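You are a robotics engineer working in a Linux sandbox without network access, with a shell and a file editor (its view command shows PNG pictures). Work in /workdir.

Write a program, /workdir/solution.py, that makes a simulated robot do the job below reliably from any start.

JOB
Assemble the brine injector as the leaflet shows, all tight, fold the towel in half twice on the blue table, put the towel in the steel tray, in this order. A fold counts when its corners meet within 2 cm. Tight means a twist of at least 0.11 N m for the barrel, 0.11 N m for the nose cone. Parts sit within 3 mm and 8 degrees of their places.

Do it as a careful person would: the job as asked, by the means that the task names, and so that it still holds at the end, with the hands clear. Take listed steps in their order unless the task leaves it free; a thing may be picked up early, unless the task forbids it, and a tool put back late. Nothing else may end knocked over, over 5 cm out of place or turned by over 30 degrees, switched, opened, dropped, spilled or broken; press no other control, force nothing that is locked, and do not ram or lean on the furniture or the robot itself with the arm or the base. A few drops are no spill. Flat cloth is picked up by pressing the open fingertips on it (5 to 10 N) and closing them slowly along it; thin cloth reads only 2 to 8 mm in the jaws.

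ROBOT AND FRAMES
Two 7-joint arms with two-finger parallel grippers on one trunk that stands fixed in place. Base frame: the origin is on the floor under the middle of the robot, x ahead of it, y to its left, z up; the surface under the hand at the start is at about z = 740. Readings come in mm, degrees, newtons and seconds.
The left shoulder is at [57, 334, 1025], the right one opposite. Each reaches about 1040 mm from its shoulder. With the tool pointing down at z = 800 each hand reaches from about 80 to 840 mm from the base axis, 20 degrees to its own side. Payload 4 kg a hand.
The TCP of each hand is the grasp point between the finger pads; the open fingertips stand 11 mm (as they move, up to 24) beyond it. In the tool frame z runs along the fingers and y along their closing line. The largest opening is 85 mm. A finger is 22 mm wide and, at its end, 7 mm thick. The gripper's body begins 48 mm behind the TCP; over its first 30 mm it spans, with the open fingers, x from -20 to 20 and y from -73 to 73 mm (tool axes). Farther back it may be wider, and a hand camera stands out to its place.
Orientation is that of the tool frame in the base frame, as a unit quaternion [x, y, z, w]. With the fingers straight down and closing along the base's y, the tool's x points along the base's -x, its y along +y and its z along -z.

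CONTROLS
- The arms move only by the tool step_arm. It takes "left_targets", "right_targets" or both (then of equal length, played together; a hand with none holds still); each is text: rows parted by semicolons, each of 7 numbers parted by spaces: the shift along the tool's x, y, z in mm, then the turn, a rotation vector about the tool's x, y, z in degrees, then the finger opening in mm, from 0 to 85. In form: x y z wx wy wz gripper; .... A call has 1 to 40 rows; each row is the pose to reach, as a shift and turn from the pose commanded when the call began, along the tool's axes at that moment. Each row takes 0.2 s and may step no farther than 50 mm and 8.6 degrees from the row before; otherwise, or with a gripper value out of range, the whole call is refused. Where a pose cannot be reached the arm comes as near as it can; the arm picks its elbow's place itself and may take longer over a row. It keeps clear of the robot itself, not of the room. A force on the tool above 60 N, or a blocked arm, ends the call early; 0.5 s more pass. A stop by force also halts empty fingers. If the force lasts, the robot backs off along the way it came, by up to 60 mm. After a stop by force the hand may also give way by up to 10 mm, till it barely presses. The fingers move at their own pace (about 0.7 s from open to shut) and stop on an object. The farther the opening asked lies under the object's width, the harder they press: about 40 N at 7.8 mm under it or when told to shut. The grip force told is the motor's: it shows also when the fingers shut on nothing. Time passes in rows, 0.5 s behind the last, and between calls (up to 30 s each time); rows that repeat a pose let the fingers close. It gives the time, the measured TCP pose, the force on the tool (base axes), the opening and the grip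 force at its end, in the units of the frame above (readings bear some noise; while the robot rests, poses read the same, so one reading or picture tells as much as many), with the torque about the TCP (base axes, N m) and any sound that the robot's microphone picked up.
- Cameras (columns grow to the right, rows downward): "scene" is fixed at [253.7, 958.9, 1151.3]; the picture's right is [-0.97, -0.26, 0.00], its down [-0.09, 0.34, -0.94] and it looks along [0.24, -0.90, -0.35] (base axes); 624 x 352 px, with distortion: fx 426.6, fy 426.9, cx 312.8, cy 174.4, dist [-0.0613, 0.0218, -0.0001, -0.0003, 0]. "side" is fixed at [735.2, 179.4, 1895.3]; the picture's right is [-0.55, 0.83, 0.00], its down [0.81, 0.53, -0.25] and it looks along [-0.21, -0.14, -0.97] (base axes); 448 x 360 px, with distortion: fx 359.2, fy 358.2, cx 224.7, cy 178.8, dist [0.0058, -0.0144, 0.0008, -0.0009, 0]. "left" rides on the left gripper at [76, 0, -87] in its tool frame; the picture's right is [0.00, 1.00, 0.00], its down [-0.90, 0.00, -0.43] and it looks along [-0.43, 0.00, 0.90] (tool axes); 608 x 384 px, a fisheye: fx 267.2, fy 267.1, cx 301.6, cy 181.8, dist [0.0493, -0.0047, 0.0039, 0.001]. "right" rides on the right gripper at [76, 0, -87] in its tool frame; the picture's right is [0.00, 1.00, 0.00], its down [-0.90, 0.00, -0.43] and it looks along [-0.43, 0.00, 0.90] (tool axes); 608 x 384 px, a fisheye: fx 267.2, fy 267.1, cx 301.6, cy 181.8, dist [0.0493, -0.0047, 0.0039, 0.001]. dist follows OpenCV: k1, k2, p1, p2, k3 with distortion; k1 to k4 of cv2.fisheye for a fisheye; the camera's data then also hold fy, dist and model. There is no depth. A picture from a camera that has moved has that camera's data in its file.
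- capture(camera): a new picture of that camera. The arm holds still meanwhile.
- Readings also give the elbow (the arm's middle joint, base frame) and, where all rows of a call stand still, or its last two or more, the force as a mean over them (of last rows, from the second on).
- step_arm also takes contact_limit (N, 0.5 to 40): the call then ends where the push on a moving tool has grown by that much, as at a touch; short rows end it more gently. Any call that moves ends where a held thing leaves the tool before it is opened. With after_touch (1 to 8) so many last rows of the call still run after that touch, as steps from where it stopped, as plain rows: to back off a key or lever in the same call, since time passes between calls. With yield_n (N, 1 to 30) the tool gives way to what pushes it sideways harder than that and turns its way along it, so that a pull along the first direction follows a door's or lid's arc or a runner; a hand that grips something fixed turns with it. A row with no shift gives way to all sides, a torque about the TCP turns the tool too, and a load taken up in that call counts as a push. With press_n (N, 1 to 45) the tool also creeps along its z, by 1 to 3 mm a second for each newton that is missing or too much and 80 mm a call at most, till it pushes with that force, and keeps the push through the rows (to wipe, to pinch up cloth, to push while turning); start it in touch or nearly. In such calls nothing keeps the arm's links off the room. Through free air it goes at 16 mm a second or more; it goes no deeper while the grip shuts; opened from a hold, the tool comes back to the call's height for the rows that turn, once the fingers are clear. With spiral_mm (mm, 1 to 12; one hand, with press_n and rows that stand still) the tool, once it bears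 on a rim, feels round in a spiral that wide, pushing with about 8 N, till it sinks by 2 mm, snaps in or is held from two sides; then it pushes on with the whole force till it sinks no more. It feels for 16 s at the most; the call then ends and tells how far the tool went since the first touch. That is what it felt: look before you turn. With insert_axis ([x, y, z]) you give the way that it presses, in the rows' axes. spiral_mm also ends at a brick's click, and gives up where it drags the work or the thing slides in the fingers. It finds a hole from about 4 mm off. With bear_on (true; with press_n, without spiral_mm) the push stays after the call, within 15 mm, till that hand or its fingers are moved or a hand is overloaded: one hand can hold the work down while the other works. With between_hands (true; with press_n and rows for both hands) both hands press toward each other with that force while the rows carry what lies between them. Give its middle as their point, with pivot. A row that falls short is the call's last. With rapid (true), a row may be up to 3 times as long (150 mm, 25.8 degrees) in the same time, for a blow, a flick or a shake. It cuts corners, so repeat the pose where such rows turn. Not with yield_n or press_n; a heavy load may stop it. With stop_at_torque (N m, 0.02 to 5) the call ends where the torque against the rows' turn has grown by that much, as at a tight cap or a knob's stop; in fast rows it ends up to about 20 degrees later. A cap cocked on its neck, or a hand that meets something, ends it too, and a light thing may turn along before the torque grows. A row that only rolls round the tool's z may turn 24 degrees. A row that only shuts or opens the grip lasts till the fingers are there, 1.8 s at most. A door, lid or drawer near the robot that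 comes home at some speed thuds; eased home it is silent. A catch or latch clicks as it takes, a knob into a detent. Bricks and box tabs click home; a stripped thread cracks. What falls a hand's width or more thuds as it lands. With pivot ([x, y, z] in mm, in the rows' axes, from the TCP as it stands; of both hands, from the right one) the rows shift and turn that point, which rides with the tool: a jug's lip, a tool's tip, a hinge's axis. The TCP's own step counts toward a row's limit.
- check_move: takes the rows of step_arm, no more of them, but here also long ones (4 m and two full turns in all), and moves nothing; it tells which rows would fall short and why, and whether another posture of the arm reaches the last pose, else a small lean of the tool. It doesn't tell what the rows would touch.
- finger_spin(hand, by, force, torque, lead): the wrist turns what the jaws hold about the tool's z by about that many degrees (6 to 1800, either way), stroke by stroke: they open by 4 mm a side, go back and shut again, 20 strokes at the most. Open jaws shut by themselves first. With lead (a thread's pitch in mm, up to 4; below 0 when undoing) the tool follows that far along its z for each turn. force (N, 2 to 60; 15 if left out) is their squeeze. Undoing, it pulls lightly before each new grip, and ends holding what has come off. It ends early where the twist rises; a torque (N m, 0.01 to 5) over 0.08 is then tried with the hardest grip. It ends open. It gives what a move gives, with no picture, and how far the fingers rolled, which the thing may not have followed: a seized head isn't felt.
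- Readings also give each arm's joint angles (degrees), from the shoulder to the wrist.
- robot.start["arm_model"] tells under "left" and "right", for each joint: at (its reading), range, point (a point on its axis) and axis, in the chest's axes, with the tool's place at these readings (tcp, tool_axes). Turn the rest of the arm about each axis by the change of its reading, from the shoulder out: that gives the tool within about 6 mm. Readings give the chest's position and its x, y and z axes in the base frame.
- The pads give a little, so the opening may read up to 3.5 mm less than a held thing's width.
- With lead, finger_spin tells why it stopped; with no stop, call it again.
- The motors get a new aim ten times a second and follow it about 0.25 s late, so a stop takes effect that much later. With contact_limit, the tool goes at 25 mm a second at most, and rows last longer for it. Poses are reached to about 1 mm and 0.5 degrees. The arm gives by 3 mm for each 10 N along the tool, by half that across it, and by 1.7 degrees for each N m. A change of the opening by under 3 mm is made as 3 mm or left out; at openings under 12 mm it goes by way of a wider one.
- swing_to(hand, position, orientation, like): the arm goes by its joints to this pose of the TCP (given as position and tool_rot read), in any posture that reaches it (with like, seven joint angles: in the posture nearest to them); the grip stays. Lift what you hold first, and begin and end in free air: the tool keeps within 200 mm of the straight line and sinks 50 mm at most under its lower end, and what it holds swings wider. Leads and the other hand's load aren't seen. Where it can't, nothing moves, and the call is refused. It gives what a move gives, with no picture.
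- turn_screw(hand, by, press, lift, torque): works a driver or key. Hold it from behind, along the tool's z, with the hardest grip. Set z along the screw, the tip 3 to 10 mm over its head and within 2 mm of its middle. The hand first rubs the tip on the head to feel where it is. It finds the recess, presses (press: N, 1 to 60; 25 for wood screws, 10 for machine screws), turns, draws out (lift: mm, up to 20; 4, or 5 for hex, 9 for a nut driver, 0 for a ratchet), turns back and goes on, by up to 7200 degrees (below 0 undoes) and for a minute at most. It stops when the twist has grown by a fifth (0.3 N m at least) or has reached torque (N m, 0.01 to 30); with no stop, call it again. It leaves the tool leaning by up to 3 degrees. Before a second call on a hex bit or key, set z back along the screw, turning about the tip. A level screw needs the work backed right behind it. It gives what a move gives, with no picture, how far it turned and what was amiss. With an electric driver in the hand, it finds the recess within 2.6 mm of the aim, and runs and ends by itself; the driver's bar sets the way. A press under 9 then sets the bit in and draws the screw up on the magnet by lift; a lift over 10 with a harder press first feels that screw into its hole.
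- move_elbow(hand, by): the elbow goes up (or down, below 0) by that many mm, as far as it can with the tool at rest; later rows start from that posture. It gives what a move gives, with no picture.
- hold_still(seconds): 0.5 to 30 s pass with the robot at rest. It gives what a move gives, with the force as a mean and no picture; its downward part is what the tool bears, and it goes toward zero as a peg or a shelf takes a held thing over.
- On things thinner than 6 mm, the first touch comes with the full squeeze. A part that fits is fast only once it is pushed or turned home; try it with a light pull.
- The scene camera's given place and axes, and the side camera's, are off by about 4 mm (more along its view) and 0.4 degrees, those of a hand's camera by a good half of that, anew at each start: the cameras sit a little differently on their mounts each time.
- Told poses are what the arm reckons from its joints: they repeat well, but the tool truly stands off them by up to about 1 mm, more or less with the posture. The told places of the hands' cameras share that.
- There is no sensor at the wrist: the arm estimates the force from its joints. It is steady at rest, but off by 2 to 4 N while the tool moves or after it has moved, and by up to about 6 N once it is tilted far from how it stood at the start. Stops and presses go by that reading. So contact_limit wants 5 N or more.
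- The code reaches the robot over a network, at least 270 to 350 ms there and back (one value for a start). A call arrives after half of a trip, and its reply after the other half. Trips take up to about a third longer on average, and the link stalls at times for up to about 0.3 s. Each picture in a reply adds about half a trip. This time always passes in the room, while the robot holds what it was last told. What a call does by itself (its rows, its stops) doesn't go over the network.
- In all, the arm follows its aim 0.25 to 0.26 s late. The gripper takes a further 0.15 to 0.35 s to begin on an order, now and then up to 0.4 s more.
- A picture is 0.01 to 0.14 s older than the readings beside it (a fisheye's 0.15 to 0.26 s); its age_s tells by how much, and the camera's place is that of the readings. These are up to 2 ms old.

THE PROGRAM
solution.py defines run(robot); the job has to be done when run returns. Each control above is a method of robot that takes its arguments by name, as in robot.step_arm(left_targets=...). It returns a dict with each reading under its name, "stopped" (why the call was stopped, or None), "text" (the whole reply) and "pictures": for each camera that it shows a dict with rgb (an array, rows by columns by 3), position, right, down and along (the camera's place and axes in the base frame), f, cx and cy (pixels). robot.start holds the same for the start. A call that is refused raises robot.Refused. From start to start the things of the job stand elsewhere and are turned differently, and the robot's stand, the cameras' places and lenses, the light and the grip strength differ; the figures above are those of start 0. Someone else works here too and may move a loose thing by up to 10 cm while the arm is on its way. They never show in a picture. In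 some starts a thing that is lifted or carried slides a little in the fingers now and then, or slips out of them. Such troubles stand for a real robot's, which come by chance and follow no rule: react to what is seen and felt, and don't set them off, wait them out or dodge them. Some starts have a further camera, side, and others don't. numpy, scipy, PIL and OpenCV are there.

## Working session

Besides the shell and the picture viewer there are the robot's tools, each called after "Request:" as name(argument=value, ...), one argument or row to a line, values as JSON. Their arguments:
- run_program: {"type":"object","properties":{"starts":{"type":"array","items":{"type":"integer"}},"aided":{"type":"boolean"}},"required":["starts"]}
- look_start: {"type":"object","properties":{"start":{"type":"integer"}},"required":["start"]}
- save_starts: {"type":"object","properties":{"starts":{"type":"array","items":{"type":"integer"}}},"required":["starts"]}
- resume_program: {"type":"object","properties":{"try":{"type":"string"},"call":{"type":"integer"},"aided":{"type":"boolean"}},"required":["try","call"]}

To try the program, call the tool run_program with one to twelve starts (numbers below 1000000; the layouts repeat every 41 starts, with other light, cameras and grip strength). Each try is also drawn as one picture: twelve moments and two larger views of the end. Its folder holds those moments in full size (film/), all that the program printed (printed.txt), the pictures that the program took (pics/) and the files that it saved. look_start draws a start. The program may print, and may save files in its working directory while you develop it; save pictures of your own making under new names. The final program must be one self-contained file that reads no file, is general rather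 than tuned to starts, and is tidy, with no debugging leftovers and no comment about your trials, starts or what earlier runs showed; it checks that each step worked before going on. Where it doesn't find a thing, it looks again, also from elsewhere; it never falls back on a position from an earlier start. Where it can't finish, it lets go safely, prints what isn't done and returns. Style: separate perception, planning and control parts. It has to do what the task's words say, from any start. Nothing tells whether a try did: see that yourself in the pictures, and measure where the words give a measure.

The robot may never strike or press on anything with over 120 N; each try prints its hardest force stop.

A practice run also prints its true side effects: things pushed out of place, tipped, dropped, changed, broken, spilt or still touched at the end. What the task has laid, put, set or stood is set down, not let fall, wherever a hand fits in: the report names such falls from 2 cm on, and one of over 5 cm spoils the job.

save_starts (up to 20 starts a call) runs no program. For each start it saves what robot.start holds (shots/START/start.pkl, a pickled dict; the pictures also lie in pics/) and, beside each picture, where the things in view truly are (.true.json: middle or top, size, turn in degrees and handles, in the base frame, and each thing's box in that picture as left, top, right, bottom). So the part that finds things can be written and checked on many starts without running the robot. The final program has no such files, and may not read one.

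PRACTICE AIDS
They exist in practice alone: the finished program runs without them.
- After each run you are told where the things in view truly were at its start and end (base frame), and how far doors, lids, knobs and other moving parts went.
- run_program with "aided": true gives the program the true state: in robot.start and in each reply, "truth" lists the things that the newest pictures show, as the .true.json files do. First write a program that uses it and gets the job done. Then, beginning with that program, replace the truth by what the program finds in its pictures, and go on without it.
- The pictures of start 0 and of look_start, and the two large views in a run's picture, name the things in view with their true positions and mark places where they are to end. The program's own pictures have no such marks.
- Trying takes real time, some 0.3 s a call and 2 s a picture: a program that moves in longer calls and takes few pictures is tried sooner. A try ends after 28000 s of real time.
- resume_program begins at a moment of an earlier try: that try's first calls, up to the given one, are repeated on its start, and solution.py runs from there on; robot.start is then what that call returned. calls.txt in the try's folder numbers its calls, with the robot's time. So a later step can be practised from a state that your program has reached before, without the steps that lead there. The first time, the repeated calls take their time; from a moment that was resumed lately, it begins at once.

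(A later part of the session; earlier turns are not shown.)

```bash
cd /workdir && cat src/g_towel.py src/i_control.py
```

```text
# ---------------------------------------------------------------------------
# Perception: the towel
# ---------------------------------------------------------------------------

TOWEL, STRIPES = vec(350, 290), np.array([9, 8])
CELL = TOWEL / STRIPES
FRINGE = 3.0  # by which the outline in a picture is wider than the cloth


def squares_of(crossings, red_at):
    """The squares of the check, as indices of four crossings anticlockwise."""
    links = {i: [] for i in range(len(crossings))}
    for i, j in spatial.cKDTree(crossings).query_pairs(49):
        if norm(crossings[i] - crossings[j]) > 24 and red_at(np.linspace(crossings[i], crossings[j], 9)[None]).min() > 0.45:
            links[i].append(j)
            links[j].append(i)
    squares = []
    for a, near in links.items():
        for b, d in itertools.permutations(near, 2):
            for c in set(links[b]) & set(links[d]) - {a}:
                p, q, r, s = crossings[[a, b, c, d]]
                if np.cross(q - p, s - p)[2] > 0.8 * norm(q - p) * norm(s - p) and norm(p + r - q - s) < 9:
                    squares.append((a, b, c, d))
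    return squares


def patches_of(squares):
    """Group squares that share sides. Each patch gives its crossings' indices, and its squares, by complex place."""
    beside, patches = {square[:2]: square for square in squares}, []
    while beside:
        a, b = next(iter(beside))
        nodes, cells, sides = {0j: a, 1 + 0j: b}, set(), [(0j, 1 + 0j)]
        for p, q in sides:
            square = beside.pop((nodes[p], nodes[q]), ())
            places = (p, q, q + 1j * (q - p), p + 1j * (q - p))
            if square and all(nodes[place] == i if place in nodes else i not in nodes.values() for place, i in zip(places, square)):
                nodes.update(zip(places, square))
                cells.add(sum(places) / 4)
                for k in range(4):
                    beside.pop((square[k - 1], square[k]), None)
                    sides.append((places[k], places[k - 1]))
        patches.append((nodes, cells))
    return sorted(patches, key=lambda patch: -len(patch[1]))


class Weave:
    """A patch of the towel that lies open. Places count stripes from the patch's first, along the towel's length and width."""

    def __init__(self, outline, crossings, nodes, cells):
        self.points = crossings[list(nodes.values())]
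        places, cells = (np.array([(z.real, z.imag) for z in group]) for group in (nodes, cells))
        self.places, self.cells = places - places.min(0), cells - places.min(0)
        pitches = [np.percentile([norm(crossings[nodes[z + step]] - crossings[i]) for z, i in nodes.items() if z + step in nodes], 65)
                   for step in (1, 1j)]
        if np.argmax(pitches + 99 * (self.places.max(0) >= STRIPES[1])):
            self.places, self.cells = self.places[:, ::-1], self.cells[:, ::-1]
        self.last = self.places.max(0)
        self.hems = np.array([[self.hem_share(outline, axis, end) for end in (0, 1)] for axis in (0, 1)])

    def frame(self, place):
        """Rows: the point at a place, and the steps from there to the next stripes."""
        offsets = self.places - place
        weights = np.exp(-0.5 * (offsets ** 2).sum(1, keepdims=True) / 0.8) + 1e-3
        return np.linalg.lstsq(weights * np.pad(offsets, ((0, 0), (1, 0)), constant_values=1), weights * self.points, rcond=None)[0]

    def hem_share(self, outline, axis, end):
        """Along how much of its whole length the first or last stripe has the cloth's edge half a square beyond it."""
        frames = np.array([self.frame(place) for place in self.places[self.places[:, axis] == end * self.last[axis]]])
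        probes = frames[:, None, 0] + (2 * end - 1) * vec(0.28, 0.72, 1.0)[:, None] * frames[:, None, 1 + axis]
        cloth = outline.value("cloth", probes) > 0.5
        return np.where(outline.in_view(probes)[:, 1], ~cloth[:, 1:].any(1), 0.75)[cloth[:, 0]].sum() / STRIPES[1 - axis]

    def strips(self, axis):
        """Each row of squares that runs along an axis, as its place across and its first and last stripe."""
        rows = [self.cells[self.cells[:, 1 - axis] == across, axis] for across in np.arange(0.5, self.last[1 - axis])]
        return [(across + 0.5, row.min() - 0.5, row.max() + 0.5) for across, row in enumerate(rows)]


class Outline:
    """The towel in one view, laid on the table's plane: its edge, run through anticlockwise, and its open patches."""

    STEP = 1.5

    def __init__(self, view, things, centre, reach=330.0):
        self.view, self.level = view, TABLE_Z + 2
        self.points, self.weaves, self.area = np.zeros((0, 3)), [], 0.0
        grid = np.stack(np.meshgrid(*[np.arange(-reach, reach, self.STEP)] * 2, [0], indexing="ij"), -1)[:, :, 0]
        grid += vec(*centre[:2], self.level)
        others = [body for name, body in things.items() if name not in ("table", "table top", "towel", "tray")]
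        self.open = np.float32(view.without(*others).open_to_view & ~view.silhouette(others, 1))
        self.top = things["table top"]
        stripes, white = self.value("stripe", grid), self.value("white", grid)
        before_tray = sample(np.float32(view.silhouette([things["tray"]], 5)), view.project(grid)) > 0
        cloth = np.where(before_tray, cv2.morphologyEx(stripes, cv2.MORPH_CLOSE, disc(18)),
                         cv2.GaussianBlur(self.value("cloth", grid), (0, 0), 1.0)) > 0.5
        cloth = cv2.morphologyEx(np.uint8(cloth & self.in_view(grid)), cv2.MORPH_OPEN, disc(2))
        count, labels = cv2.connectedComponents(cloth)
        striped = ndimage.sum(np.minimum(*(cv2.blur(layer, (17, 17)) for layer in (stripes, white))), labels, range(count))
        if count < 2 or striped[1:].max() < 150:
            return
        towel = labels == 1 + striped[1:].argmax()
        contour = max(cv2.findContours(np.uint8(towel), cv2.RETR_EXTERNAL, cv2.CHAIN_APPROX_NONE)[0], key=len)
        self.area = cv2.contourArea(contour) * self.STEP ** 2
        self.trace(grid[contour[:, 0, 1], contour[:, 0, 0]])
        blurred = cv2.GaussianBlur(stripes, (0, 0), 3.2)
        crossings = grid[ndimage.binary_dilation(towel, disc(3)) & (blurred == ndimage.maximum_filter(blurred, 11)) & (blurred > 0.45)]
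        patches = patches_of(squares_of(crossings, functools.partial(self.value, "stripe")))
        self.weaves = [Weave(self, crossings, *patch) for patch in patches[:3]]

    def value(self, colour, points):
        return sample(self.view.likeness(colour), self.view.project(points))

    def in_view(self, points):
        on_top = (np.abs(self.top.pose.inverse() @ points) < TABLE_TOP.vertices.max(0) - [5, 5, -99]).all(-1)
        return on_top & (sample(self.open, self.view.project(points)) > 0.9)

    def trace(self, ring):
        """Lay evenly spaced points on the edge of the cloth."""
        ring = ring[::-1] if np.cross(ring, np.roll(ring, -1, 0))[:, 2].sum() < 0 else ring
        for settle in (True, False):
            ring = ndimage.gaussian_filter1d(ring, 1.5, axis=0, mode="wrap")
            run = np.append(0, np.cumsum(np.linalg.norm(np.roll(ring, -1, 0) - ring, axis=1)))
            ring = np.stack([np.interp(np.arange(0, run[-1], self.STEP), run, np.append(k, k[0])) for k in ring.T], 1)
            self.normals = np.cross(units(ndimage.gaussian_filter1d(ring, 3, axis=0, order=1, mode="wrap")), Z)
            if settle:
                inside = self.value("cloth", ring[:, None] + self.normals[:, None] * np.linspace(-3.5, 3.5, 15)[:, None])
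                ring = ring + self.normals * (7.5 * inside.mean(1) - 3.75)[:, None]
        self.points = ring
        self.free = self.in_view(ring[:, None] + 7 * self.normals[:, None])[:, 0]

    def corners(self):
        """Bends of the edge that may be the towel's own corners, best first: (the chance of that, point, the ways of its two sides)."""
        local, found = lattice(*[np.arange(4.0, 38, 2)] * 2), []
        patterns = np.exp(-0.5 * (np.abs(local - lattice(*[(17, 20, 23)] * 2)[:, None]).min(-1) / 4.5) ** 2)
        patterns = units(patterns - patterns.mean(1, keepdims=True))
        for i in np.flatnonzero(self.free)[::2]:
            sides = self.points[(i + np.outer((1, -1), range(4, 22))) % len(self.points)]
            ways, (first, second) = units(sides[:, 9:].mean(1) - sides[:, :9].mean(1)), sides.mean(1)
            if np.cross(*ways)[2] > 0.7:
                vertex = first + ways[0] * np.cross(second - first, ways[1])[2] / np.cross(*ways)[2]
                red = self.value("stripe", (vertex + local @ ways)[None])[0]
                likeness = (patterns @ unit(red - red.mean())).max() - norm(vertex - self.points[i]) / 40
                found.append((np.interp(likeness, (-1, 0.5, 0.65, 0.85, 1), (0, 0.2, 0.68, 0.96, 1)), self.points[i], ways))
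        found.sort(key=lambda corner: -corner[0])
        return [corner for k, corner in enumerate(found) if all(norm(corner[1] - better[1]) > 25 for better in found[:k])]

    def farthest_from(self, points):
        """The point of the edge that is farthest from all of these, and the ways of the edge from there."""
        i = spatial.distance.cdist(self.points, points).min(1).argmax()
        return self.points[i], units(self.points.take((i + 25, i - 25), 0, mode="wrap") - self.points[i])

    def fault(self, weave, places):
        """How far, at worst, the edge is from some places of a weave."""
        return spatial.distance.cdist([weave.frame(place)[0] for place in places], self.points).min(1).max()

    def rectangle(self, way):
        """The rectangle that fits best: its pose, with x as near to this way as may be, its depth that way and its width."""
        yaw = np.angle(((self.normals[self.free] @ (1, 1j, 0)) ** 4).sum(), deg=True) / 4
        yaw = bearing(way) + wrap(yaw - bearing(way), 90)
        ways = np.array([heading(yaw + 90 * i) for i in range(4)])
        reaches = np.array([np.median(self.points[np.argsort(self.normals @ way)[-len(self.points) // 7:]] @ way) for way in ways])
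        return on_table(*((reaches[:2] - reaches[2:]) / 2 @ ways[:2])[:2], yaw), *reaches[:2] + reaches[2:]

    def tip(self, pose, side):
        """How far a folded towel reaches at the left (1) or right (-1) end of its open edge, in its rectangle's frame."""
        ring = (pose.inverse() @ self.points)[:, :2] * (-1, side)
        distances = np.linalg.norm(ring - np.percentile(ring, 85, axis=0), axis=1)
        return (np.percentile(ring[distances < distances.min() + 30], 90, axis=0) - FRINGE) * (-1, side)

    def open_ends(self, pose):
        """The right and left end of that edge: of the outline, and of the top layer."""
        weave, tips = self.weaves[0], np.array([self.tip(pose, side) for side in (-1, 1)])
        tops = (pose.inverse() @ [weave.frame(place)[0] for place in lattice(*((-0.5, last + 0.5) for last in weave.last))])[:, :2]
        return np.array([tips, tops[spatial.distance.cdist(tips, tops).argmin(1)]])

    def fold_gap(self, way, spine, depth):
        """How far apart the corners are of a towel that was folded to these sizes, with its spine lying this way.

        Layers that don't match make the outline too large at the open edge, or stand out from under the top one."""
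        pose, deep, wide = self.rectangle(way)
        if not self.weaves or abs(deep - depth) > 40 or abs(wide - spine) > 40:
            return np.inf
        tips, tops = self.open_ends(pose)
        uncovered = np.linalg.norm(tops - tips, axis=1)
        return max(math.hypot(np.ptp(tips[:, 1]) - spine, 2 * (deep / 2 - FRINGE - tips[:, 0].min() - depth)),
                   uncovered.max() if spine > 200 else uncovered.min())

    def share_in(self, tray):
        return (np.abs(tray.pose.inverse() @ self.points) < TRAY.vertices.max(0) + 3).all(1).mean()

    def body(self, height):
        (x, y), sizes, yaw = cv2.minAreaRect(np.float32(self.points[:, :2]))
        return Body(Shape(Box(vec(*sizes, 0) / -2, vec(*sizes, 2 * height) / 2)), on_table(x, y, yaw))

    def likeness_near(self, point, view):
        """How well a later view agrees with this one round a point (1 at best), or None where it shows too little."""
        spots = vec(*point[:2], self.level) + lattice(*[np.arange(-51, 52, 3.0)] * 2, [0])[None]
        seen = self.in_view(spots) & (sample(np.float32(view.open_to_view), view.project(spots)) > 0.9)
        if seen.sum() < 150:
            return None

        def pattern(view, spots):
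            layers = np.array([sample(view.likeness(colour), view.project(spots))[seen] for colour in ("stripe", "cloth")])
            return unit((layers - layers.mean(1, keepdims=True)).ravel())

        before = pattern(self.view, spots)
        return max(before @ pattern(view, spots + shift) for shift in lattice(*[(-6, -3, 0, 3, 6)] * 2, [0]))


# ---------------------------------------------------------------------------
# Control: moves and pictures
# ---------------------------------------------------------------------------

class Trouble(Exception):
    """A step did not go as planned; it may be tried again."""


class Blocked(Trouble):
    """A move was not begun, for want of a way."""


class Bump(Trouble):
    """An arm met something on its way."""


class Slip(Trouble):
    """What a hand held has left it."""


class Failure(Exception):
    """The job can't go on."""


class Rig:
    """The robot, with its two arms and what is known of the things round it."""

    def __init__(self, robot):
        self.robot, self.reply = robot, robot.start
        self.left, self.right = self.arms = Arm(robot.start, "left"), Arm(robot.start, "right")
        self.things = {"table": TABLE}
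        self.planner = Planner(self.arms, self.things)
        self.table_colours, self.clicks = {}, 0
        self.chance = np.random.default_rng(0)

    def call(self, control, goals=(), **arguments):
        """Use one of the robot's controls. Returns why it was stopped, or None."""
        try:
            self.reply = getattr(self.robot, control)(**arguments)
        except self.robot.Refused as refusal:
            raise Blocked(f"{control} was refused: {refusal}") from None
        self.clicks += bool(re.search("heard:.*(click|snap)", self.reply["text"]))
        for arm in self.arms:
            arm.read(self.reply)
            aim = goals[arm].towards(arm.pose, 0.4) if arm in goals else arm.aim
            arm.aim = arm.pose if self.reply["stopped"] or max(aim.gap(arm.pose)) > 1.2 else aim
        for arm in self.arms:
            if arm.load and (arm.width < 2 or "left the tool" in str(self.reply["stopped"])):
                arm.load = None
                raise Slip(f"the {arm.name} hand lost what it held")
        return self.reply["stopped"]

    def view(self, arm, picture):
        view = View(picture, self.table_colours.get(arm.name))
        self.table_colours.setdefault(arm.name, view.table_colour)
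        view.pose = view.pose @ arm.mount
        view.hiding = [Body(hand_shape(a.width), a.pose) for a in self.arms]
        return view

    def look(self, arm):
        return self.view(arm, self.robot.capture(camera=arm.name)["pictures"][arm.name])

    @contextlib.contextmanager
    def avoiding(self, body):
        """Keep the arms out of a room whose contents are not known yet."""
        self.things["unknown"] = body
        try:
            yield
        finally:
            del self.things["unknown"]

    @staticmethod
    def rows(arm, track):
        steps = [(arm.aim.inverse() @ pose, opening) for pose, opening in track]
        return "; ".join(" ".join(f"{value:.2f}" for value in (*step.p, *rotvec(step.R), opening)) for step, opening in steps)

    def play(self, tracks, **options):
        """Run rows of (pose, opening), given for each arm that moves. Returns why they were stopped, or None."""
        for first in range(0, len(next(iter(tracks.values()))), 40):
            targets, goals = {}, {}
            for arm, track in tracks.items():
                targets[arm.name + "_targets"] = self.rows(arm, track[first:first + 40])
                goals[arm], arm.opening = track[first:first + 40][-1]
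            stopped = self.call("step_arm", goals, **targets, **options)
            if stopped:
                return stopped
        return None

    def in_reach(self, tracks):
        targets = {arm.name + "_targets": self.rows(arm, track[::-math.ceil(len(track) / 40)][::-1]) for arm, track in tracks.items()}
        try:
            text = self.robot.check_move(**targets)["text"]
        except self.robot.Refused:
            return False
        return "every row is in reach" in text and "fall short" not in text

    def glide(self, ways, openings):
        """Run each arm through its rows of (pose, joints), if they are in reach; tells whether it was done."""
        tracks = {arm: [(pose, openings.get(arm, arm.opening) if i > len(way) - 4 else arm.opening)
                        for i, (pose, _) in enumerate(way + way[-1:])] for arm, way in ways.items()}
        if not self.in_reach(tracks):
            return False
        stopped = self.play(tracks)
        if stopped:
            raise Bump(f"an arm was stopped on its way: {stopped}")
        return all(max(arm.pose.gap(way[-1][0])) < 5 for arm, way in ways.items())

    def follow(self, paths, step=35.0, rest=1, **options):
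        """Move each arm on straight lines through the poses of its path, all in the same time."""
        paths = {arm: [arm.aim, *path] for arm, path in paths.items()}
        counts = paces(paths.values(), step, 7.5)
        return self.play({arm: [(pose, arm.opening) for pose in through(path, counts) + path[-1:] * rest]
                          for arm, path in paths.items()}, **options)

    def line(self, arm, *path, **options):
        return self.follow({arm: path}, **options)

    def feel(self, arm, goal, step=1.5, limit=6.0):
        """Move slowly towards the goal; tells whether something was touched on the way."""
        return bool(self.line(arm, goal, step=step, rest=0, contact_limit=limit)) or norm(goal.p - arm.pose.p) > 2.5

    def creep(self, arm, goal, slow=8.0):
        """The same over a longer way, only the last of it slowly."""
        return self.feel(arm, goal.shifted(slow * unit(arm.pose.p - goal.p)), 5, 8) or self.feel(arm, goal)

    def set_opening(self, arm, opening, pace=85.0):
        count = max(1, math.ceil(abs(opening - arm.width) / pace))
        self.play({arm: [(arm.aim, value) for value in np.linspace(min(arm.width, 85), opening, count + 1)[1:]]})

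    def travel(self, arm, goal, opening):
        """Go through free air to a (pose, joints), round whatever is known to stand in the way; tells whether it was done."""
        for detour in (0, 0, 1, 2.5):
            stops, before = self.planner.route(arm, *goal, detour), arm.pose
            if stops is None:
                return False
            rows = self.planner.rows_for(arm, stops)
            if rows and self.glide({arm: rows}, {arm: opening}):
                return True
            if arm.pose is before and self.swing(arm, stops):
                if abs(opening - arm.opening) > 2:
                    self.set_opening(arm, opening)
                return True
        return False

    def swing(self, arm, stops):
        """Go by the joints through these stops; tells whether the robot took them all."""
        for pose, joints in stops:
            try:
                if max(arm.pose.gap(pose)) > 0.3 and self.call(
                        "swing_to", {arm: pose}, hand=arm.name, position=pose.p.tolist(), like=joints.tolist(),
                        orientation=Rotation.from_matrix(pose.R).as_quat().tolist()):
                    raise Bump(f"the {arm.name} arm was stopped on its way: {self.reply['stopped']}")
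            except Blocked:
                return False
        return True

    def travel_both(self, goals, openings):
        """Take both arms to their (pose, joints), at once or in an order that leaves each a way; tells whether it was done."""
        rows = self.planner.rows_for_both(goals)
        if rows and self.glide(rows, openings):
            return True

        def leeway(arm):
            return apart(arm.bulk(*zip(goals[arm]), 85), self.other(arm).claimed()[None])[0]

        for first, second in itertools.permutations(sorted(self.arms, key=leeway, reverse=True)):
            with first.imagined(*goals[first]):
                possible = self.planner.route(second, *goals[second])
            if possible and all(self.travel(arm, goals[arm], openings.get(arm, arm.opening)) for arm in (first, second)):
                return True
        return False

    def other(self, arm):
        return self.right if arm is self.left else self.left

    def choices(self, arm, poses, costs=0.0):
        """The cheapest few of these poses as (pose, joints), wherever the other arm is now."""
        return Planner([arm], self.things).choices(arm, poses, costs)

    def lead(self, arm, goals, opening, places, ahead=(), stay=False):
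        """Take an arm to the first of these (pose, joints) that it gets to, and the other to one of its places.

        The places, poses with their costs, keep clear of the stops ahead too. With stay it moves only if it has to."""
        other = self.other(arm)
        for goal in goals:
            with arm.imagined(*goal, ahead):
                free = stay and apart(arm.claimed()[None], other.claimed()[None])[0] > 25
            if free and self.travel(arm, goal, opening):
                return
            with arm.imagined(*goal, ahead):
                spots = self.planner.choices(other, *places, 25)
            if any(self.travel_both({arm: goal, other: spot}, {arm: opening}) for spot in spots):
                return
        raise Blocked(f"the {arm.name} arm has no way to where it is needed")

    def aside(self, arm, spot):
        """Places for an idle arm, out of the way to a spot and out of its picture."""
        side, yaw = arm.kinematics.outward, bearing(-arm.pose.R[:, 0] + arm.pose.R[:, 2])
        places = lattice((-90, -170, -260), (350, 420, 500), (1060, 1110), range(-90, 91, 30))
        x, y = np.clip(spot[0], 420, 560), side * np.clip(side * spot[1], -330, 200)
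        poses = [Pose(vec(x + dx, y + side * dy, z), down(yaw + dyaw)) for dx, dy, z, dyaw in places]
        return poses, np.abs(places - places[3]).sum(1) / 150

    def let_go(self):
        """Lower whatever is still held till it bears on something, open the fingers and raise them."""
        for arm in self.arms:
            with contextlib.suppress(Trouble):
                if arm.opening == 0 and arm.width > 0.9:
                    self.feel(arm, arm.pose.shifted((TABLE_Z + 25 - arm.pose.p[2]) * Z), 4)
                    arm.load = None
                    self.set_opening(arm, min(arm.width + 12, 85), 4)
                if arm.pose.p[2] < TABLE_Z + 280:
                    drawn_back = arm.pose @ Pose(-45 * Z)
                    self.line(arm, drawn_back, drawn_back.shifted(60 * Z), step=5, contact_limit=10)
```

```bash
cd /workdir && cat src/h_plan.py; cat tmp/ov.py; cat exp/e8.py exp/which.py exp/e15.py
```

```text
# ---------------------------------------------------------------------------
# Planning: room for the arms
# ---------------------------------------------------------------------------

@functools.lru_cache(maxsize=64)
def hand_balls(opening):
    """The hand as rows of (x, y, z, radius) in the tool frame."""
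    half, tip = opening / 2, fingertip(opening)
    knuckle = np.linspace((16, -80), (half + 8, tip - 42), 4)
    coupler = np.linspace((half + 25, tip - 47), (57 + opening / 10, -68 - opening / 5), 3)
    side = np.concatenate([
        lattice((-11, -5.5, 0, 5.5, 11), (half, half + 6.8), [tip], [0]),
        lattice((-7.8, -2.6, 2.6, 7.8), [half + 3.4], tip - vec(4, 10, 17, 25, 33), [3.4]),
        lattice((-4, 4), [half + 7], tip - vec(11.5, 19, 27, 35), [5.5]),
        lattice((-6, 6), half + vec(9, 16, 25), [tip - 43], [8]),
        [(x, y, z, 6) for x in (-13, 0, 13) for y, z in knuckle],
        [(x, y, z, 9) for x in (-5, 5) for y, z in coupler],
        [(0, 10, -64, 16), (0, 24, -82, 21), (52, 27, -155, 22)]])
    middle = [(0, 0, -64, 16), (0, 0, -126, 43), (0, 0, -165, 42), (0, 0, -205, 48), (0, 0, -255, 48),
              (0, 0, -309, 52), (82, 0, -99, 26), (55, 0, -112, 18), (52, 0, -155, 22)]
    return np.concatenate([side, side * [1, -1, 1, 1], middle])


def placed(balls, p, R):
    """The balls at each of several poses."""
    centres = balls[:, :3] @ R.transpose(0, 2, 1) + p[:, None]
    return np.concatenate([centres, np.broadcast_to(balls[:, 3:], centres.shape[:2] + (1,))], -1)


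def placed_at(balls, poses):
    return placed(balls, np.array([pose.p for pose in poses]), np.array([pose.R for pose in poses]))


def link_balls(skeleton):
    """Upper arm and forearm as balls, for rows of (shoulder, elbow, wrist)."""
    shares = np.linspace(0.2, 1, 6)[:, None]
    centres = np.concatenate([skeleton[:, [i]] + shares * (skeleton[:, [i + 1]] - skeleton[:, [i]]) for i in (0, 1)], 1)
    return np.concatenate([centres, np.full(centres.shape[:2] + (1,), 58.0)], -1)


def gaps(balls, bodies, limit=50.0):
    """Each ball's distance from the nearest of the bodies, up to a limit."""
    x, y, z, radii = np.ascontiguousarray(balls.reshape(-1, 4).T)
    result, reach = np.full(len(radii), float(limit)), radii + limit
    for body in bodies:
        corners = body.pose @ body.shape.vertices
        near = np.flatnonzero(z - reach < corners[:, 2].max())
        for values, low, high in zip((x, y), corners.min(0), corners.max(0)):
            near = near[np.abs(values[near] - (low + high) / 2) < (high - low) / 2 + reach[near]]
        if len(near):
            distances = body.distance(np.stack([x[near], y[near], z[near]], -1)) - radii[near]
            result[near] = np.minimum(result[near], distances)
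    return result.reshape(balls.shape[:-1])


class Arm:
    """One arm as last read. Its load is a body in the tool frame; its mount corrects the camera's told pose.

    Rows count from its aim: the pose that it was sent to, in part corrected by where it got."""

    def __init__(self, start, name):
        self.name, self.kinematics = name, Kinematics(start, name)
        self.opening, self.load, self.mount = 85.0, None, Pose(np.zeros(3))
        self.bound_for = []
        self.read(start)
        self.aim = self.pose

    def read(self, reply):
        self.pose = Pose(reply[self.name + "_position"], Rotation.from_quat(reply[self.name + "_tool_rot"]).as_matrix())
        self.joints = np.array(reply[self.name + "_joint angles"], float)
        self.force = np.array(reply[self.name + "_ft_force"], float)
        self.width = float(reply[self.name + "_gripper_width"])

    @contextlib.contextmanager
    def imagined(self, pose, joints, bound_for=()):
        """Let the arm count as standing elsewhere for a while."""
        real, self.pose, self.joints, self.bound_for = (self.pose, self.joints, self.bound_for), pose, joints, bound_for
        try:
            yield
        finally:
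            self.pose, self.joints, self.bound_for = real

    def balls(self):
        """The hand and its load in the tool frame."""
        hand = hand_balls(self.width)
        if self.load is None:
            return hand
        points = self.load.pose @ self.load.shape.samples(14)
        return np.concatenate([hand, np.pad(points, ((0, 0), (0, 1)))])

    def bulk(self, poses, joints, opening):
        """The whole arm, coarsely, at each of these poses."""
        side = opening / 2
        hand = np.concatenate([hand_balls(opening)[-8:], lattice([0], (-1, 1), [0], [0]) * (side + 8) + (0, 0, 2, 22),
                               lattice([0], (-1, 1), [-72], [30]) * (1, 36 + side / 4, 1, 1),
                               lattice([0], (-1, 1), [-30], [28]) * (1, 16 + 0.8 * side, 1, 1)])
        return np.concatenate([placed_at(hand, poses), link_balls(self.kinematics.forward(joints)[2])], 1)

    def claimed(self):
        """The room that the arm takes up where it is and where it is bound for."""
        return self.bulk(*zip((self.pose, self.joints), *self.bound_for), self.width).reshape(-1, 4)

    def sweep(self, start, end, step):
        """Tool positions, tool orientations and skeletons on the way through the joints between two (pose, joints)."""
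        shares = spaced(0, 1, step / max(np.abs(end[1] - start[1]).max(), 16))[:, None]
        p, R, skeleton = self.kinematics.forward(start[1] + shares * (end[1] - start[1]))
        errors = [rotvec(R[i].T @ stop[0].R) for i, stop in ((0, start), (-1, end))]
        return (p + (1 - shares) * (start[0].p - p[0]) + shares * (end[0].p - p[-1]),
                R @ from_rotvec((1 - shares) * errors[0] + shares * errors[1]), skeleton)


def apart(balls, others):
    """For each row of both, the least distance between two sets of balls."""
    distances = np.linalg.norm(balls[:, :, None, :3] - others[:, None, :, :3], axis=-1)
    return (distances - balls[:, :, None, 3] - others[:, None, :, 3]).min((1, 2))


class Planner:
    """Finds postures and ways for the arms among the things that are known."""

    MARGIN = 28.0

    def __init__(self, arms, things):
        self.arms, self.things = arms, things

    def obstacles(self, *ignoring):
        return [body for name, body in self.things.items() if name not in ("table top", *ignoring)]

    def room(self, arm, balls, *ignoring):
        """For each placing of the balls, their least distance from the things and from the other arm."""
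        coarse = balls[:, (balls[0, :, 3] > 15) | (np.arange(balls.shape[1]) % 9 == 0)]
        return np.min([gaps(balls, self.obstacles(*ignoring)).min(-1),
                       *(apart(coarse, other.claimed()[None]) for other in self.arms if other is not arm)], axis=0)

    def hand_room(self, arm, balls):
        """The same for the hand, which also has to keep off the columns that bear the arms."""
        x, y, _ = arm.kinematics.shoulder
        column = lattice([x], (y, -y), (820, 920, 1020, 1120), [80])
        return np.minimum(self.room(arm, balls), apart(balls[:, ::9], column[None]))

    def postures(self, arm, poses):
        """For each pose the best posture whose links stay clear, and its cost."""
        joints, cost = arm.kinematics.postures(poses)
        cost = cost + np.abs(joints - arm.joints).max(-1) / 200
        rows, order = np.arange(len(poses)), np.argsort(cost, axis=1)
        best, least = joints[rows, order[:, 0]], np.full(len(poses), np.inf)
        for rank in (0, 3, 6, 10, 15):
            pending = rows[np.isinf(least) & np.isfinite(cost[rows, order[:, rank]])]
            if len(pending):
                tried = joints[pending, order[pending, rank]]
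                clear = self.room(arm, link_balls(arm.kinematics.forward(tried)[2])) > 15
                best[pending[clear]] = tried[clear]
                least[pending[clear]] = cost[pending[clear], order[pending[clear], rank]]
        return best, least

    def posture(self, arm, poses):
        """Joint angles for each of these neighbouring poses, all in one posture with the links clear, and its cost."""
        joints, cost = arm.kinematics.postures(poses)
        cost = np.where(np.abs(np.diff(joints, axis=0)).max((0, 2)) < 60, cost.max(0), np.inf)
        for best in np.argsort(cost)[[0, 3, 6, 10, 15]]:
            if np.isfinite(cost[best]) and gaps(link_balls(arm.kinematics.forward(joints[:, best])[2]), self.obstacles()).min() > 15:
                return joints[:, best], float(cost[best])
        return None, np.inf

    def swing_is_clear(self, arm, start, end):
        """Whether the way through the joints between two (pose, joints) keeps the margin, bar at its ends."""
        p, R, skeleton = arm.sweep(start, end, 4)
        balls = placed(arm.balls(), p, R)
        room = np.minimum(self.hand_room(arm, balls), self.room(arm, link_balls(skeleton)))
        needed = np.full(len(room), self.MARGIN)
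        for i in (0, -1):
            moved = np.linalg.norm(balls[..., :3] - balls[i, :, :3], axis=-1).max(1)
            needed = np.minimum(needed, room[i] - 2 + 0.15 * np.maximum(moved - 25, 0))
        return bool((room >= needed).all())

    def free_stops(self, arm, start, poses):
        """Those of the poses that lie in free air and that the arm can swing to in much the same posture."""
        options, cost = arm.kinematics.postures(poses)
        change = np.abs(options - start[1]).max(-1)
        rows, best = np.arange(len(poses)), (cost + change / 8).argmin(1)
        usable = np.isfinite(cost[rows, best]) & (change[rows, best] < 75) & (self.hand_room(arm, placed_at(arm.balls(), poses)) > 15)
        stops = [(poses[i], options[i, best[i]]) for i in rows[usable]]
        return [stop for stop in stops if self.swing_is_clear(arm, start, stop)]

    def ways_out(self, arm, start):
        """Ways from a (pose, joints) up into free air, as lists of such stops."""
        pose, shoulder = start[0], arm.kinematics.shoulder
        inward = unit((shoulder - pose.p) * [1, 1, 0])
        ways = (Z, Z + 0.6 * inward, Z - pose.R[:, 2] / 2, Z + 1.5 * inward, *(Z + turn(Z, a) @ inward for a in (-55, 55)))
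        stops = self.free_stops(arm, start, [pose.shifted(lift * way) for lift in (50, 110, 180, 260) for way in ways])
        found = [[start]] + [[start, stop] for stop in stops]
        hubs = [Pose(vec(x, share * shoulder[1], z), pose.R) for x, z in ((380, 1170), (480, 1100)) for share in (0.3, 1.2)]
        highest = max(found, key=lambda way: way[-1][0].p[2])
        return found + [highest + [hub] for hub in self.free_stops(arm, highest[-1], hubs)]

    def route(self, arm, goal, posture, detour=0):
        """Stops (pose, joints) that lead to the goal, or None. With a detour they pass that many times 100 mm higher."""
        start, end = (arm.pose, arm.joints), (goal, posture)
        if not detour and self.swing_is_clear(arm, start, end):
            return self.split(arm, start, end)

        def length(pair):
            lowest = min(way[-1][0].p[2] for way in pair) - min(arm.pose.p[2], goal.p[2])
            return (sum(40 + norm(b[0].p - a[0].p) for a, b in itertools.pairwise(pair[0] + pair[1][::-1]))
                    + 10 * max(100 * detour - lowest, 0) * (detour > 0))

        pairs = sorted(itertools.product(self.ways_out(arm, start), self.ways_out(arm, end)), key=length)
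        for up, over in pairs[:40] + pairs[40::5] + pairs[-12:]:
            if self.swing_is_clear(arm, up[-1], over[-1]):
                return [stop for leg in itertools.pairwise(up + over[::-1]) for stop in self.split(arm, *leg)]
        return None

    def split(self, arm, start, end):
        """Stops along a swing, so that no piece strays far from its straight line."""
        joints = np.linspace(start[1], end[1], 9)
        p, R, _ = arm.kinematics.forward(joints)
        stray = np.linalg.norm(p - np.linspace(p[0], p[-1], 9), axis=1).max()
        if stray < 150 and p[:, 2].min() > min(p[0, 2], p[-1, 2]) - 35:
            return [end]
        middle = (Pose(p[4], R[4]), joints[4])
        return self.split(arm, start, middle) + self.split(arm, middle, end)

    def rows_for(self, arm, stops):
        """The way through these stops as (pose, joints) a row apart, or None where elbow or wrist have to be led."""
        rows = []
        for start, end in itertools.pairwise([(arm.pose, arm.joints), *stops]):
            p, R, skeleton = arm.sweep(start, end, 2)
            flips = start[1][1] < 0 or start[1][5] * end[1][5] < 200 or skeleton[0, 1, 2] < arm.kinematics.shoulder[2]
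            if flips or gaps(link_balls(skeleton[::3])[:, :-2], self.obstacles(), 60).min() < 60:
                return None
            poses = [Pose(*pair) for pair in zip(p, R)]
            progress = np.cumsum([0] + [max(a.gap(b) / vec(47, 8.2)) + 1e-6 for a, b in itertools.pairwise(poses)])
            for place in np.interp(spaced(0, progress[-1], 1)[1:], progress, np.arange(len(poses))):
                i = min(int(place), len(poses) - 2)
                rows.append((poses[i].towards(poses[i + 1], place - i), start[1] + place / (len(poses) - 1) * (end[1] - start[1])))
        return rows

    def rows_for_both(self, goals):
        """Rows that take both arms to their (pose, joints) at the same time, or None."""
        tracks = {}
        for arm, goal in goals.items():
            stops = Planner([arm], self.things).route(arm, *goal)
            tracks[arm] = stops and self.rows_for(arm, stops)
        if not all(tracks.values()):
            return None
        for delays in ((0, 0), (0, 5), (5, 0), (0, 12), (12, 0)):
            rows = {arm: [(arm.pose, arm.joints)] * (1 + delay) + track for delay, (arm, track) in zip(delays, tracks.items())}
            rows = {arm: track + track[-1:] * (max(map(len, rows.values())) - len(track)) for arm, track in rows.items()}
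            room = apart(*(arm.bulk(*zip(*track), arm.width) for arm, track in rows.items()))
            if room.min() > min(self.MARGIN, room[0] - 3, room[-1] - 3):
                return {arm: track[1:] for arm, track in rows.items()}
        return None

    def choices(self, arm, poses, costs=0.0, margin=15.0):
        """The cheapest few of these poses that the arm can take and that differ from each other, as (pose, joints)."""
        joints, cost = self.postures(arm, poses)
        room = self.hand_room(arm, placed_at(arm.balls(), poses))
        cost = np.where(room > margin, cost + costs + np.maximum(1 - room / 40, 0), np.inf)
        chosen = []
        while len(chosen) < 4 and np.isfinite(cost.min()):
            chosen.append((poses[cost.argmin()], joints[cost.argmin()]))
            cost[[max(chosen[-1][0].gap(pose)) < 40 for pose in poses]] = np.inf
        return chosen


def viewpoint(target, distance, R, above=8.0):
    """The tool pose, turned as R, whose camera has the target so many degrees above the middle of its picture."""
    return Pose(target - distance * (R @ CAMERA.R @ turn(X, above) @ Z) - R @ CAMERA.p, R)


def unseen(points, pose, bodies):
< truncated lines 274-286 >
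...type(int)
import sys; sys.path.insert(0,'/workdir/tools')
from common import *
def ends(view, foot, outward, inward):
    steps, result = np.arange(40, 170), []
    for way in (outward, -outward):
        pixels = view.project(vec(*foot[:2], TABLE_Z + 4) + np.arange(-4, 29, 4)[:, None, None] * inward + steps[:, None] * way)
        cloth, stripe = (sample(view.likeness(colour), pixels) for colour in ("cloth", "stripe"))
        counts = 30 + (cloth[:, 30:] > 0.5).cumprod(1).sum(1)
        red = np.median([row[count - np.arange(1, 43)] for row, count in zip(stripe, np.maximum(counts,43))], axis=0)
        w=np.convolve(red,np.ones(7)/7,'same')
        result.append((40+np.median(counts), red, w[10:].argmax()+10))
    return result
for s in (28,0,16,6,40,81,38,79):
    fs=files(19,s,'lifted')
    for k in range(0,len(fs),2):
        vs=[loadv(f) for f in fs[k:k+2]]
        if len(vs)<2 or vs[0].cam==vs[1].cam: continue
        hands=[tool(v,v.cam) for v in vs]; feet=[h@(fingertip(0)*Z) for h in hands]
        outward=unit(np.cross(feet[1]-feet[0],Z)); c=np.array(vs[0].truth['towel']['own_corners'],float)
        i=int(norm(c.mean(0)[:2]-feet[1][:2])<70)
        r=ends(vs[i],feet[i],outward,unit((feet[1-i]-feet[i])*[1,1,0])); x=(c-feet[i])@outward
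        txt=''
        for sg,(reach,red,pk) in zip((1,-1),r):
            m=x*sg>0; o=np.argsort(-c[m,2]); top,bot=(x[m]*sg)[o]
            txt+=' | true top %3d bot %3d seen %3d pk %2d '%(top,bot,reach,pk)+''.join(' .:-=+*#%@'[min(int(q*10),9)] for q in red)
        print('%2d %2d'%(s,k//2),txt)
def tb(n):
    t = TRUTH[n]; return 'truth %s t%d y%d z%s' % (t['centre'], t['tilt'], t['yaw'], t['foot_top_z'])
def tw():
    t = TRUTH['towel']; c = np.array(t['own_corners'])
    return 'own %s open %s top %s' % ((c - [0, 0, 740]).astype(int).tolist(), t['lies_open'], t['top_z'] - 740), 'gaps', sorted(int(norm(a - b)) for a, b in itertools.combinations(c, 2)), {k: v for k, v in t.items() if k not in ('name', 'centre', 'corners', 'own_corners', 'lies_open', 'top_z', 'box')} or ''
def safe(f, *a):
    try: return f(*a)
    except Exception as e: return '-'
def wrap_method(owner, name, before=None, after=None):
    old = owner[name] if isinstance(owner, dict) else getattr(owner, name)
    def new(*a, **k):
        try: before and before(*a, **k)
        except Exception: log('SPYERR', traceback.format_exc())
        t0 = time.process_time()
        r = old(*a, **k); CPU[0] = time.process_time() - t0
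        try: after and after(r, *a, **k)
        except Exception: log('SPYERR', traceback.format_exc())
        return r
    if isinstance(owner, dict): owner[name] = new
    else: setattr(owner, name, new)
CPU = [0]
def tag(t): TAG[0] = t
def spy_all(rig):
    G = globals(); now = lambda: 't=%.0f' % rig.reply['t']
    real_print = print
    G['print'] = lambda *a, **k: real_print(*a, **k) if k else (real_print(*a), log('PRINT', *a))
    wrap_method(Scout, 'survey', lambda s: tag('survey'), lambda r, s: [log('SURVEY', now(), n, b.middle, b.axis, safe(tb, n)) for n, b in s.things.items() if n in PART or n == 'stand'])
    wrap_method(G, 'search', None, lambda r, p, *a: log('SEARCH', p.name, r[0] and r[0].middle, '%.2f' % r[1], 'cpu %.1f' % CPU[0], safe(tb, p.name)))
    wrap_method(G, 'find_furniture', None, lambda r, v: log('FURN', [(n, b.pose.p[:2].round().tolist(), round(float(s), 2)) for n, (b, s) in r.items()]))
    wrap_method(G, 'find_tray', None, lambda r, v: log('TRAY', r[0].pose.p, '%.0f %.2f' % (bearing(r[0].pose.R[:, 0]), r[1]), TRUTH.get('tray', {}).get('top')))
    wrap_method(Scout, 'hunt', lambda s, p, spot: (tag(p.name + ' hunt'), log('HUNT', p.name, spot, safe(tb, p.name))))
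    wrap_method(Assembly, 'persist', lambda s, p, aim: (tag(p.name + ' look'), log('=====', p.name, aim, now())))
    wrap_method(G, 'plan_step', None, lambda r, *a: log('STEP', 'cpu %.1f' % CPU[0], r and ' '.join(map(str, (r.arm.name, r.part.name, r.kind, r.pick.hold.slant, 'hold', r.pick.hold.tool.p, 'costs', np.array([r.pick.hold.cost, r.pick.cost, r.place.cost]), 'open', r.pick.opening, r.place.opening, 'pick z', r.pick.tool.R[:, 2], 'place z', r.place.tool.R[:, 2])))))
    scores = []
    wrap_method(G, 'recognise', None, lambda r, *a: scores.append(r[1]))
    wrap_method(G, 'match', None, lambda r, e, b, reaches: len(reaches) == 1 and log('SEEN', e[0].part.name, b.middle, b.axis, 'scores %.2f %.2f' % (scores[-1], r), safe(tb, e[0].part.name)))
    wrap_method(Assembly, 'take', lambda s, step: tag(step.part.name + ' take'), lambda r, s, step: log('TAKEN', 'width %.1f' % step.arm.width))
    wrap_method(Assembly, 'line_up', lambda s, p, place: tag(p.name + ' align'), lambda r, s, p, place: log('MOUTH', r and r.p))
    wrap_method(StandViews, 'held', None, lambda r, s, pose, tool: log('HELD', s.part.name, r.middle, r.axis, 'change', (tool.inverse() @ r.middle) - (tool.inverse() @ (pose @ s.part.shape.middle)), rotvec(tool.R.T @ r.pose.R @ pose.R.T @ tool.R), 'off', s.mouth() - r.pose.p, 'known', [round(getattr(k, 'support', -1), 2) for k in s.known], 'cpu %.1f' % CPU[0], safe(tb, s.part.name)))
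    wrap_method(Assembly, 'bring', None, lambda r, s, *a: log('   bottom', (s.hand.pose @ s.hand.load.pose).p - TABLE_Z * Z, 'TOUCH' * bool(r)))
    wrap_method(Assembly, 'insert', lambda s, p, m: tag(p.name + ' insert'), lambda r, s, p, m: log('INSERT', r, (s.hand.pose @ s.hand.load.pose).p - TABLE_Z * Z))
    wrap_method(Assembly, 'press', None, lambda r, s, c: log('PRESSED', 'clicks', rig.clicks - c, s.hand.load and s.held_pose().p - TABLE_Z * Z))
    wrap_method(Assembly, 'press_down', lambda s, p, *a: (tag(p.name + ' pressdown'), log('PRESS DOWN')))
    wrap_method(Assembly, 'feel_for_way', lambda s, p, m: log('CAUGHT'), lambda r, s, p, m: log('FELT', r and r.p - m.p))
    wrap_method(Scout, 'mind_board', None, lambda r, *a: r or log('BOARD MOVED'))
    wrap_method(Assembly, 'spin', None, lambda r, s, *a: log('SPIN', r, {k: v for k, v in rig.reply.items() if not k.startswith(('left', 'right', 'chest', 'truth', 'text', 'pic'))}))
    wrap_method(Assembly, 'check', lambda s, p, seat: tag(p.name + ' done'))
    wrap_method(StandViews, 'seated', None, lambda r, s, pose: log('SEATED', s.part.name, r[0].pose.p - TABLE_Z * Z, 'rise %.1f' % (r[0].pose.p[2] - pose.p[2]), 'sup %.2f' % r[1], safe(tb, s.part.name)))
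    def looked(o, s):
        log('LOOK', now(), 'folds', len(s.folds), 'area %.2f' % (o.area / 101500), 'rect %.0f %.0f %.0f' % (*o.rectangle(s.spine)[1:], o.fold_gap(s.spine, *s.folds[-1]) if s.folds else 0), 'weaves', [(len(w.cells), w.last.astype(int).tolist(), w.hems.round(1).tolist()) for w in o.weaves[:2]], *safe(tw))
    wrap_method(TowelWork, 'inspect', lambda s: tag('inspect%d' % len(s.folds)), looked)
    def planned(r, *a):
        option, courses = r; tag('pre')
        if courses: log('PLAN', '%.1fs' % CPU[0], 'optcost %.1f' % option.cost, 'fold', np.array(option.folded), 'span %.0f' % (-norm(option.nips[0].point - option.nips[1].point) if option.hang.slack else option.hang.span), 'drop %.0f' % option.hang.drop, 'lean %.0f' % option.lean, {id(SPREAD): 'SPREAD', id(CARRY): 'CARRY'}.get(id(option.pinch), '-'), 'front %.0f way %.0f' % (bearing(front_of(option.nips)), bearing(option.way)), [(c.arm.name, round(float(c.cost), 1), c.poses[1].p.round().tolist(), round(angle_between(c.poses[1].R[:, 2], -Z))) for c in courses], 'nips', [n.point[:2].round().tolist() for n in option.nips])
    wrap_method(G, 'plan_handling', None, planned)
    def drawn(r, s, courses, stages, step):
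        log('DRAW', stages.start, r, [c.arm.width for c in courses])
        if HANG and stages.start == 3 and stages.stop == 5 and courses[0].poses[5].p[2] < 950:
            tag('hang%d' % len(s.folds)); rig.robot.capture(camera='scene'); log('HANG', *safe(tw))
    wrap_method(TowelWork, 'tauten', None, lambda r, s, o, c: log('TAUT', r, '%.0f' % o.hang.span))
    wrap_method(Outline, 'corners', None, lambda r, s: log('CORNERS', [(round(float(t), 2), p[:2].round().tolist()) for t, p, _ in r[:4]]))
    wrap_method(TowelWork, 'draw', None, drawn)
    wrap_method(Outline, 'likeness_near', None, lambda r, *a: log('LIKE', r))
HANG = False
def begin(robot):
    robot = Spy(robot); rig = robot.rig = Rig(robot); spy_all(rig)
    return rig, Scout(rig)
def guarded(rig, *jobs):
    for job in jobs:
        try: job()
        except Exception: log('FAIL', traceback.format_exc()); print('FAIL', traceback.format_exc().splitlines()[-1]); rig.let_go()
    log('END t=%.0f cpu %.0f' % (rig.reply['t'], time.process_time()))
def towel_only(rig, scout):
    far = scout.overview()
    rig.things['injector'] = Body(Shape(Lathe((22, 70), (22, 240)), Box((-8, -40, 70), (8, 40, 85)), Lathe((8, 12), (8, 52), at=(-52, 0))), rig.things['stand'].pose)
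    rig.things.update({n: true_body(n) for n in PART if n in TRUTH})
    rig.things['towel'] = find_towel(far[2:], rig.things) or scout.hunt_towel()
    obstacles = Planner.obstacles; Planner.obstacles = lambda self, *a: obstacles(self, *a, *(n for n in PART if n != 'plunger'))
    TowelWork(rig, scout).run()
def assembly_only(rig, scout):
    scout.survey(); Assembly(rig, scout).run()
def run(robot):
    rig, scout = begin(robot)
    guarded(rig, lambda: assembly_only(rig, scout), lambda: TowelWork(rig, scout).run())
TOWELS = {0: [558, -160], 1: [441, -77], 2: [525, -96], 3: [508, -124], 4: [514, -7], 5: [469, -171], 6: [629, -112], 7: [587, 17], 8: [558, -32], 9: [654, -173], 10: [586, -155], 11: [508, -136], 12: [354, -110], 13: [429, -192], 14: [529, -79], 15: [514, -150], 16: [489, -43], 17: [616, -53], 18: [565, -27], 19: [556, 18], 20: [570, -230], 21: [587, 26], 22: [564, -115], 23: [586, -26], 24: [429, -35], 25: [523, -40], 26: [619, -87], 27: [555, -135], 28: [601, -41], 29: [627, -79], 30: [490, -103], 31: [479, -34], 32: [568, -129], 33: [473, -88], 34: [471, -139], 35: [548, -78], 36: [526, -14], 37: [518, 9], 38: [522, -133], 39: [470, -129], 40: [559, -154]}
def which_start(): return min(TOWELS, key=lambda k: norm(np.array(TOWELS[k]) - TRUTH["towel"]["centre"][:2])) if "towel" in TRUTH else -1
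class TimeUp(BaseException): pass
def cap_time(rig, limit):
    old, t0 = Rig.call, time.time()
    def call(self, *a, **k):
        if time.time() - t0 > limit or self.reply['t'] > CAP_S: raise TimeUp()
        return old(self, *a, **k)
    Rig.call = call
def corners(): return np.array(TRUTH['towel']['own_corners'], float)
def true_gap(n):
    g = sorted(norm((a - b)[:2]) for a, b in itertools.combinations(corners(), 2))
    return g[1] if n == 1 else g[-1]
_is_folded = TowelWork.is_folded
def is_folded(self, outline, stowed):
    r = _is_folded(self, outline, stowed); g = true_gap(len(self.folds))
    log('PRINT fold', len(self.folds), 'stowed' * bool(stowed), 'seen', r, 'true %.0f' % g, 'in %.2f' % outline.share_in(self.rig.things['tray']))
    return g < (25, 45)[len(self.folds) - 1] if CYCLES[0] else r
TowelWork.is_folded = is_folded
CYCLES, FINAL = [0], [True]
def cy_coords(nips):
    middle, out = np.mean([n.point for n in nips], 0), front_of(nips); c = corners() - middle
    return np.c_[c @ out, c @ np.cross(Z, out), c[:, 2]]
def note(what, nips): log('CY', what, cy_coords(nips).round().astype(int).tolist())
_draw, _pinch0 = TowelWork.draw, TowelWork.pinch
NOW = [None]
def pinch(self, option, courses):
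    NOW[0] = option if option.folded and self.folds else None
    if NOW[0]: note('start t=%.0f' % self.rig.reply['t'], option.nips); log('CY variant', dataclasses.astuple(option.pinch), [(c.arm.name, c.stance) for c in courses])
    return _pinch0(self, option, courses)
def draw(self, courses, stages, step):
    if NOW[0] and stages.start == 2:
        tag('shut'); self.rig.robot.capture(camera='right'); note('shut', NOW[0].nips)
    r = _draw(self, courses, stages, step)
    if NOW[0] and stages.start == 2:
        tag('lifted'); [self.rig.robot.capture(camera=c.arm.name) for c in courses]; note('lifted %s %s' % (r, [c.arm.width for c in courses]), NOW[0].nips)
        p = cy_coords(NOW[0].nips); ah = p[:, 0] > 0
        return r and (FINAL[0] is True or FINAL[0] == 'try' and abs(p[ah, 0].mean() + p[~ah, 0].mean() - 5) < 7)
    return r
TowelWork.pinch, TowelWork.draw = pinch, draw
F2 = FOLDS[1]
VARIANTS = [F2] + [dataclasses.replace(F2, **k) for k in (dict(press=6), dict(creep=40), dict(pace=3), dict(sweep=66), dict(pace=13))]
def advance(self, variety, _advance=TowelWork.advance):
    things = self.rig.things
    if not CYCLES[0] or not self.folds:
        FINAL[0] = True
        return _advance(self, variety)
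    if len(self.folds) == 2:
        FINAL[0] = True; self.scout.find_again('tray', find_tray) if self.first else None; self.first = False
        outline = self.inspect(); stowed = outline.share_in(things['tray']) > 0.5
        if not self.is_folded(outline, stowed) or stowed: self.folds = []; return False
        self.handle(stowings(things['tray'], outline, self.spine, self.side), outline); return False
    outline = self.inspect(); self.first = True
    if not self.is_folded(outline, False): self.folds = []; return False
    best, _ = plan_handling(self.rig.planner, second_folds(self.floor, outline, self.spine, self.folds[0]))
    if not best or not best.folded: return _advance(self, variety)
    out, order = front_of(best.nips), [0, *self.rig.chance.permutation(6), *self.rig.chance.permutation(6), *self.rig.chance.permutation(6), *[0] * 5]
    for k, v in enumerate(order):
        c = corners(); ah = (c - c.mean(0)) @ out > 0; e1, e2 = c[ah].mean(0), c[~ah].mean(0); across = unit((e1 - e2) * [1, 1, 0])
        inward = np.cross(across, Z); inward *= np.sign(inward @ self.spine)
        if true_gap(1) > 32 or norm(e1 - e2) < 262: log('CY degraded'); self.folds = []; return False
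        FINAL[0] = 'try' if k > 18 else False
        offset = 2.5 if k == 0 or k > 18 else self.rig.chance.uniform(-1, 6)
        middle = vec(*((e1 + e2) / 2 + 87 * inward - offset * across)[:2], TABLE_Z)
        options = [o for o in halving(self.floor, abreast(middle, across, 139), VARIANTS[v], 175, 145, 0) if o.way @ best.way > 0.8]
        self.wary = False; self.setbacks = 0
        done = self.handle(options, outline)
        if done: self.folds.append(done.folded); return False
        tag('after'); self.rig.robot.capture(camera='right')
    return False
TowelWork.advance = advance
def run(robot):
    global HANG
    rig, scout = begin(robot); s = which_start(); log('START', s, time.time())
    try:
        HANG = True; cap_time(rig, WALL)
        if s in (40, 38, 22):
            CYCLES[0] = 1; rig.chance = np.random.default_rng(int(time.time() * 1000) % 1000); guarded(rig, lambda: towel_only(rig, scout))
        else:
            guarded(rig, lambda: (assembly_only(rig, scout), print('assembled at %.0f' % rig.reply['t']), TowelWork(rig, scout).run()))
    except TimeUp:
        log('TIMEUP'); print('time up at %.0f' % rig.reply['t'])
CAP_S, WALL = 5000, 72 * 60
```

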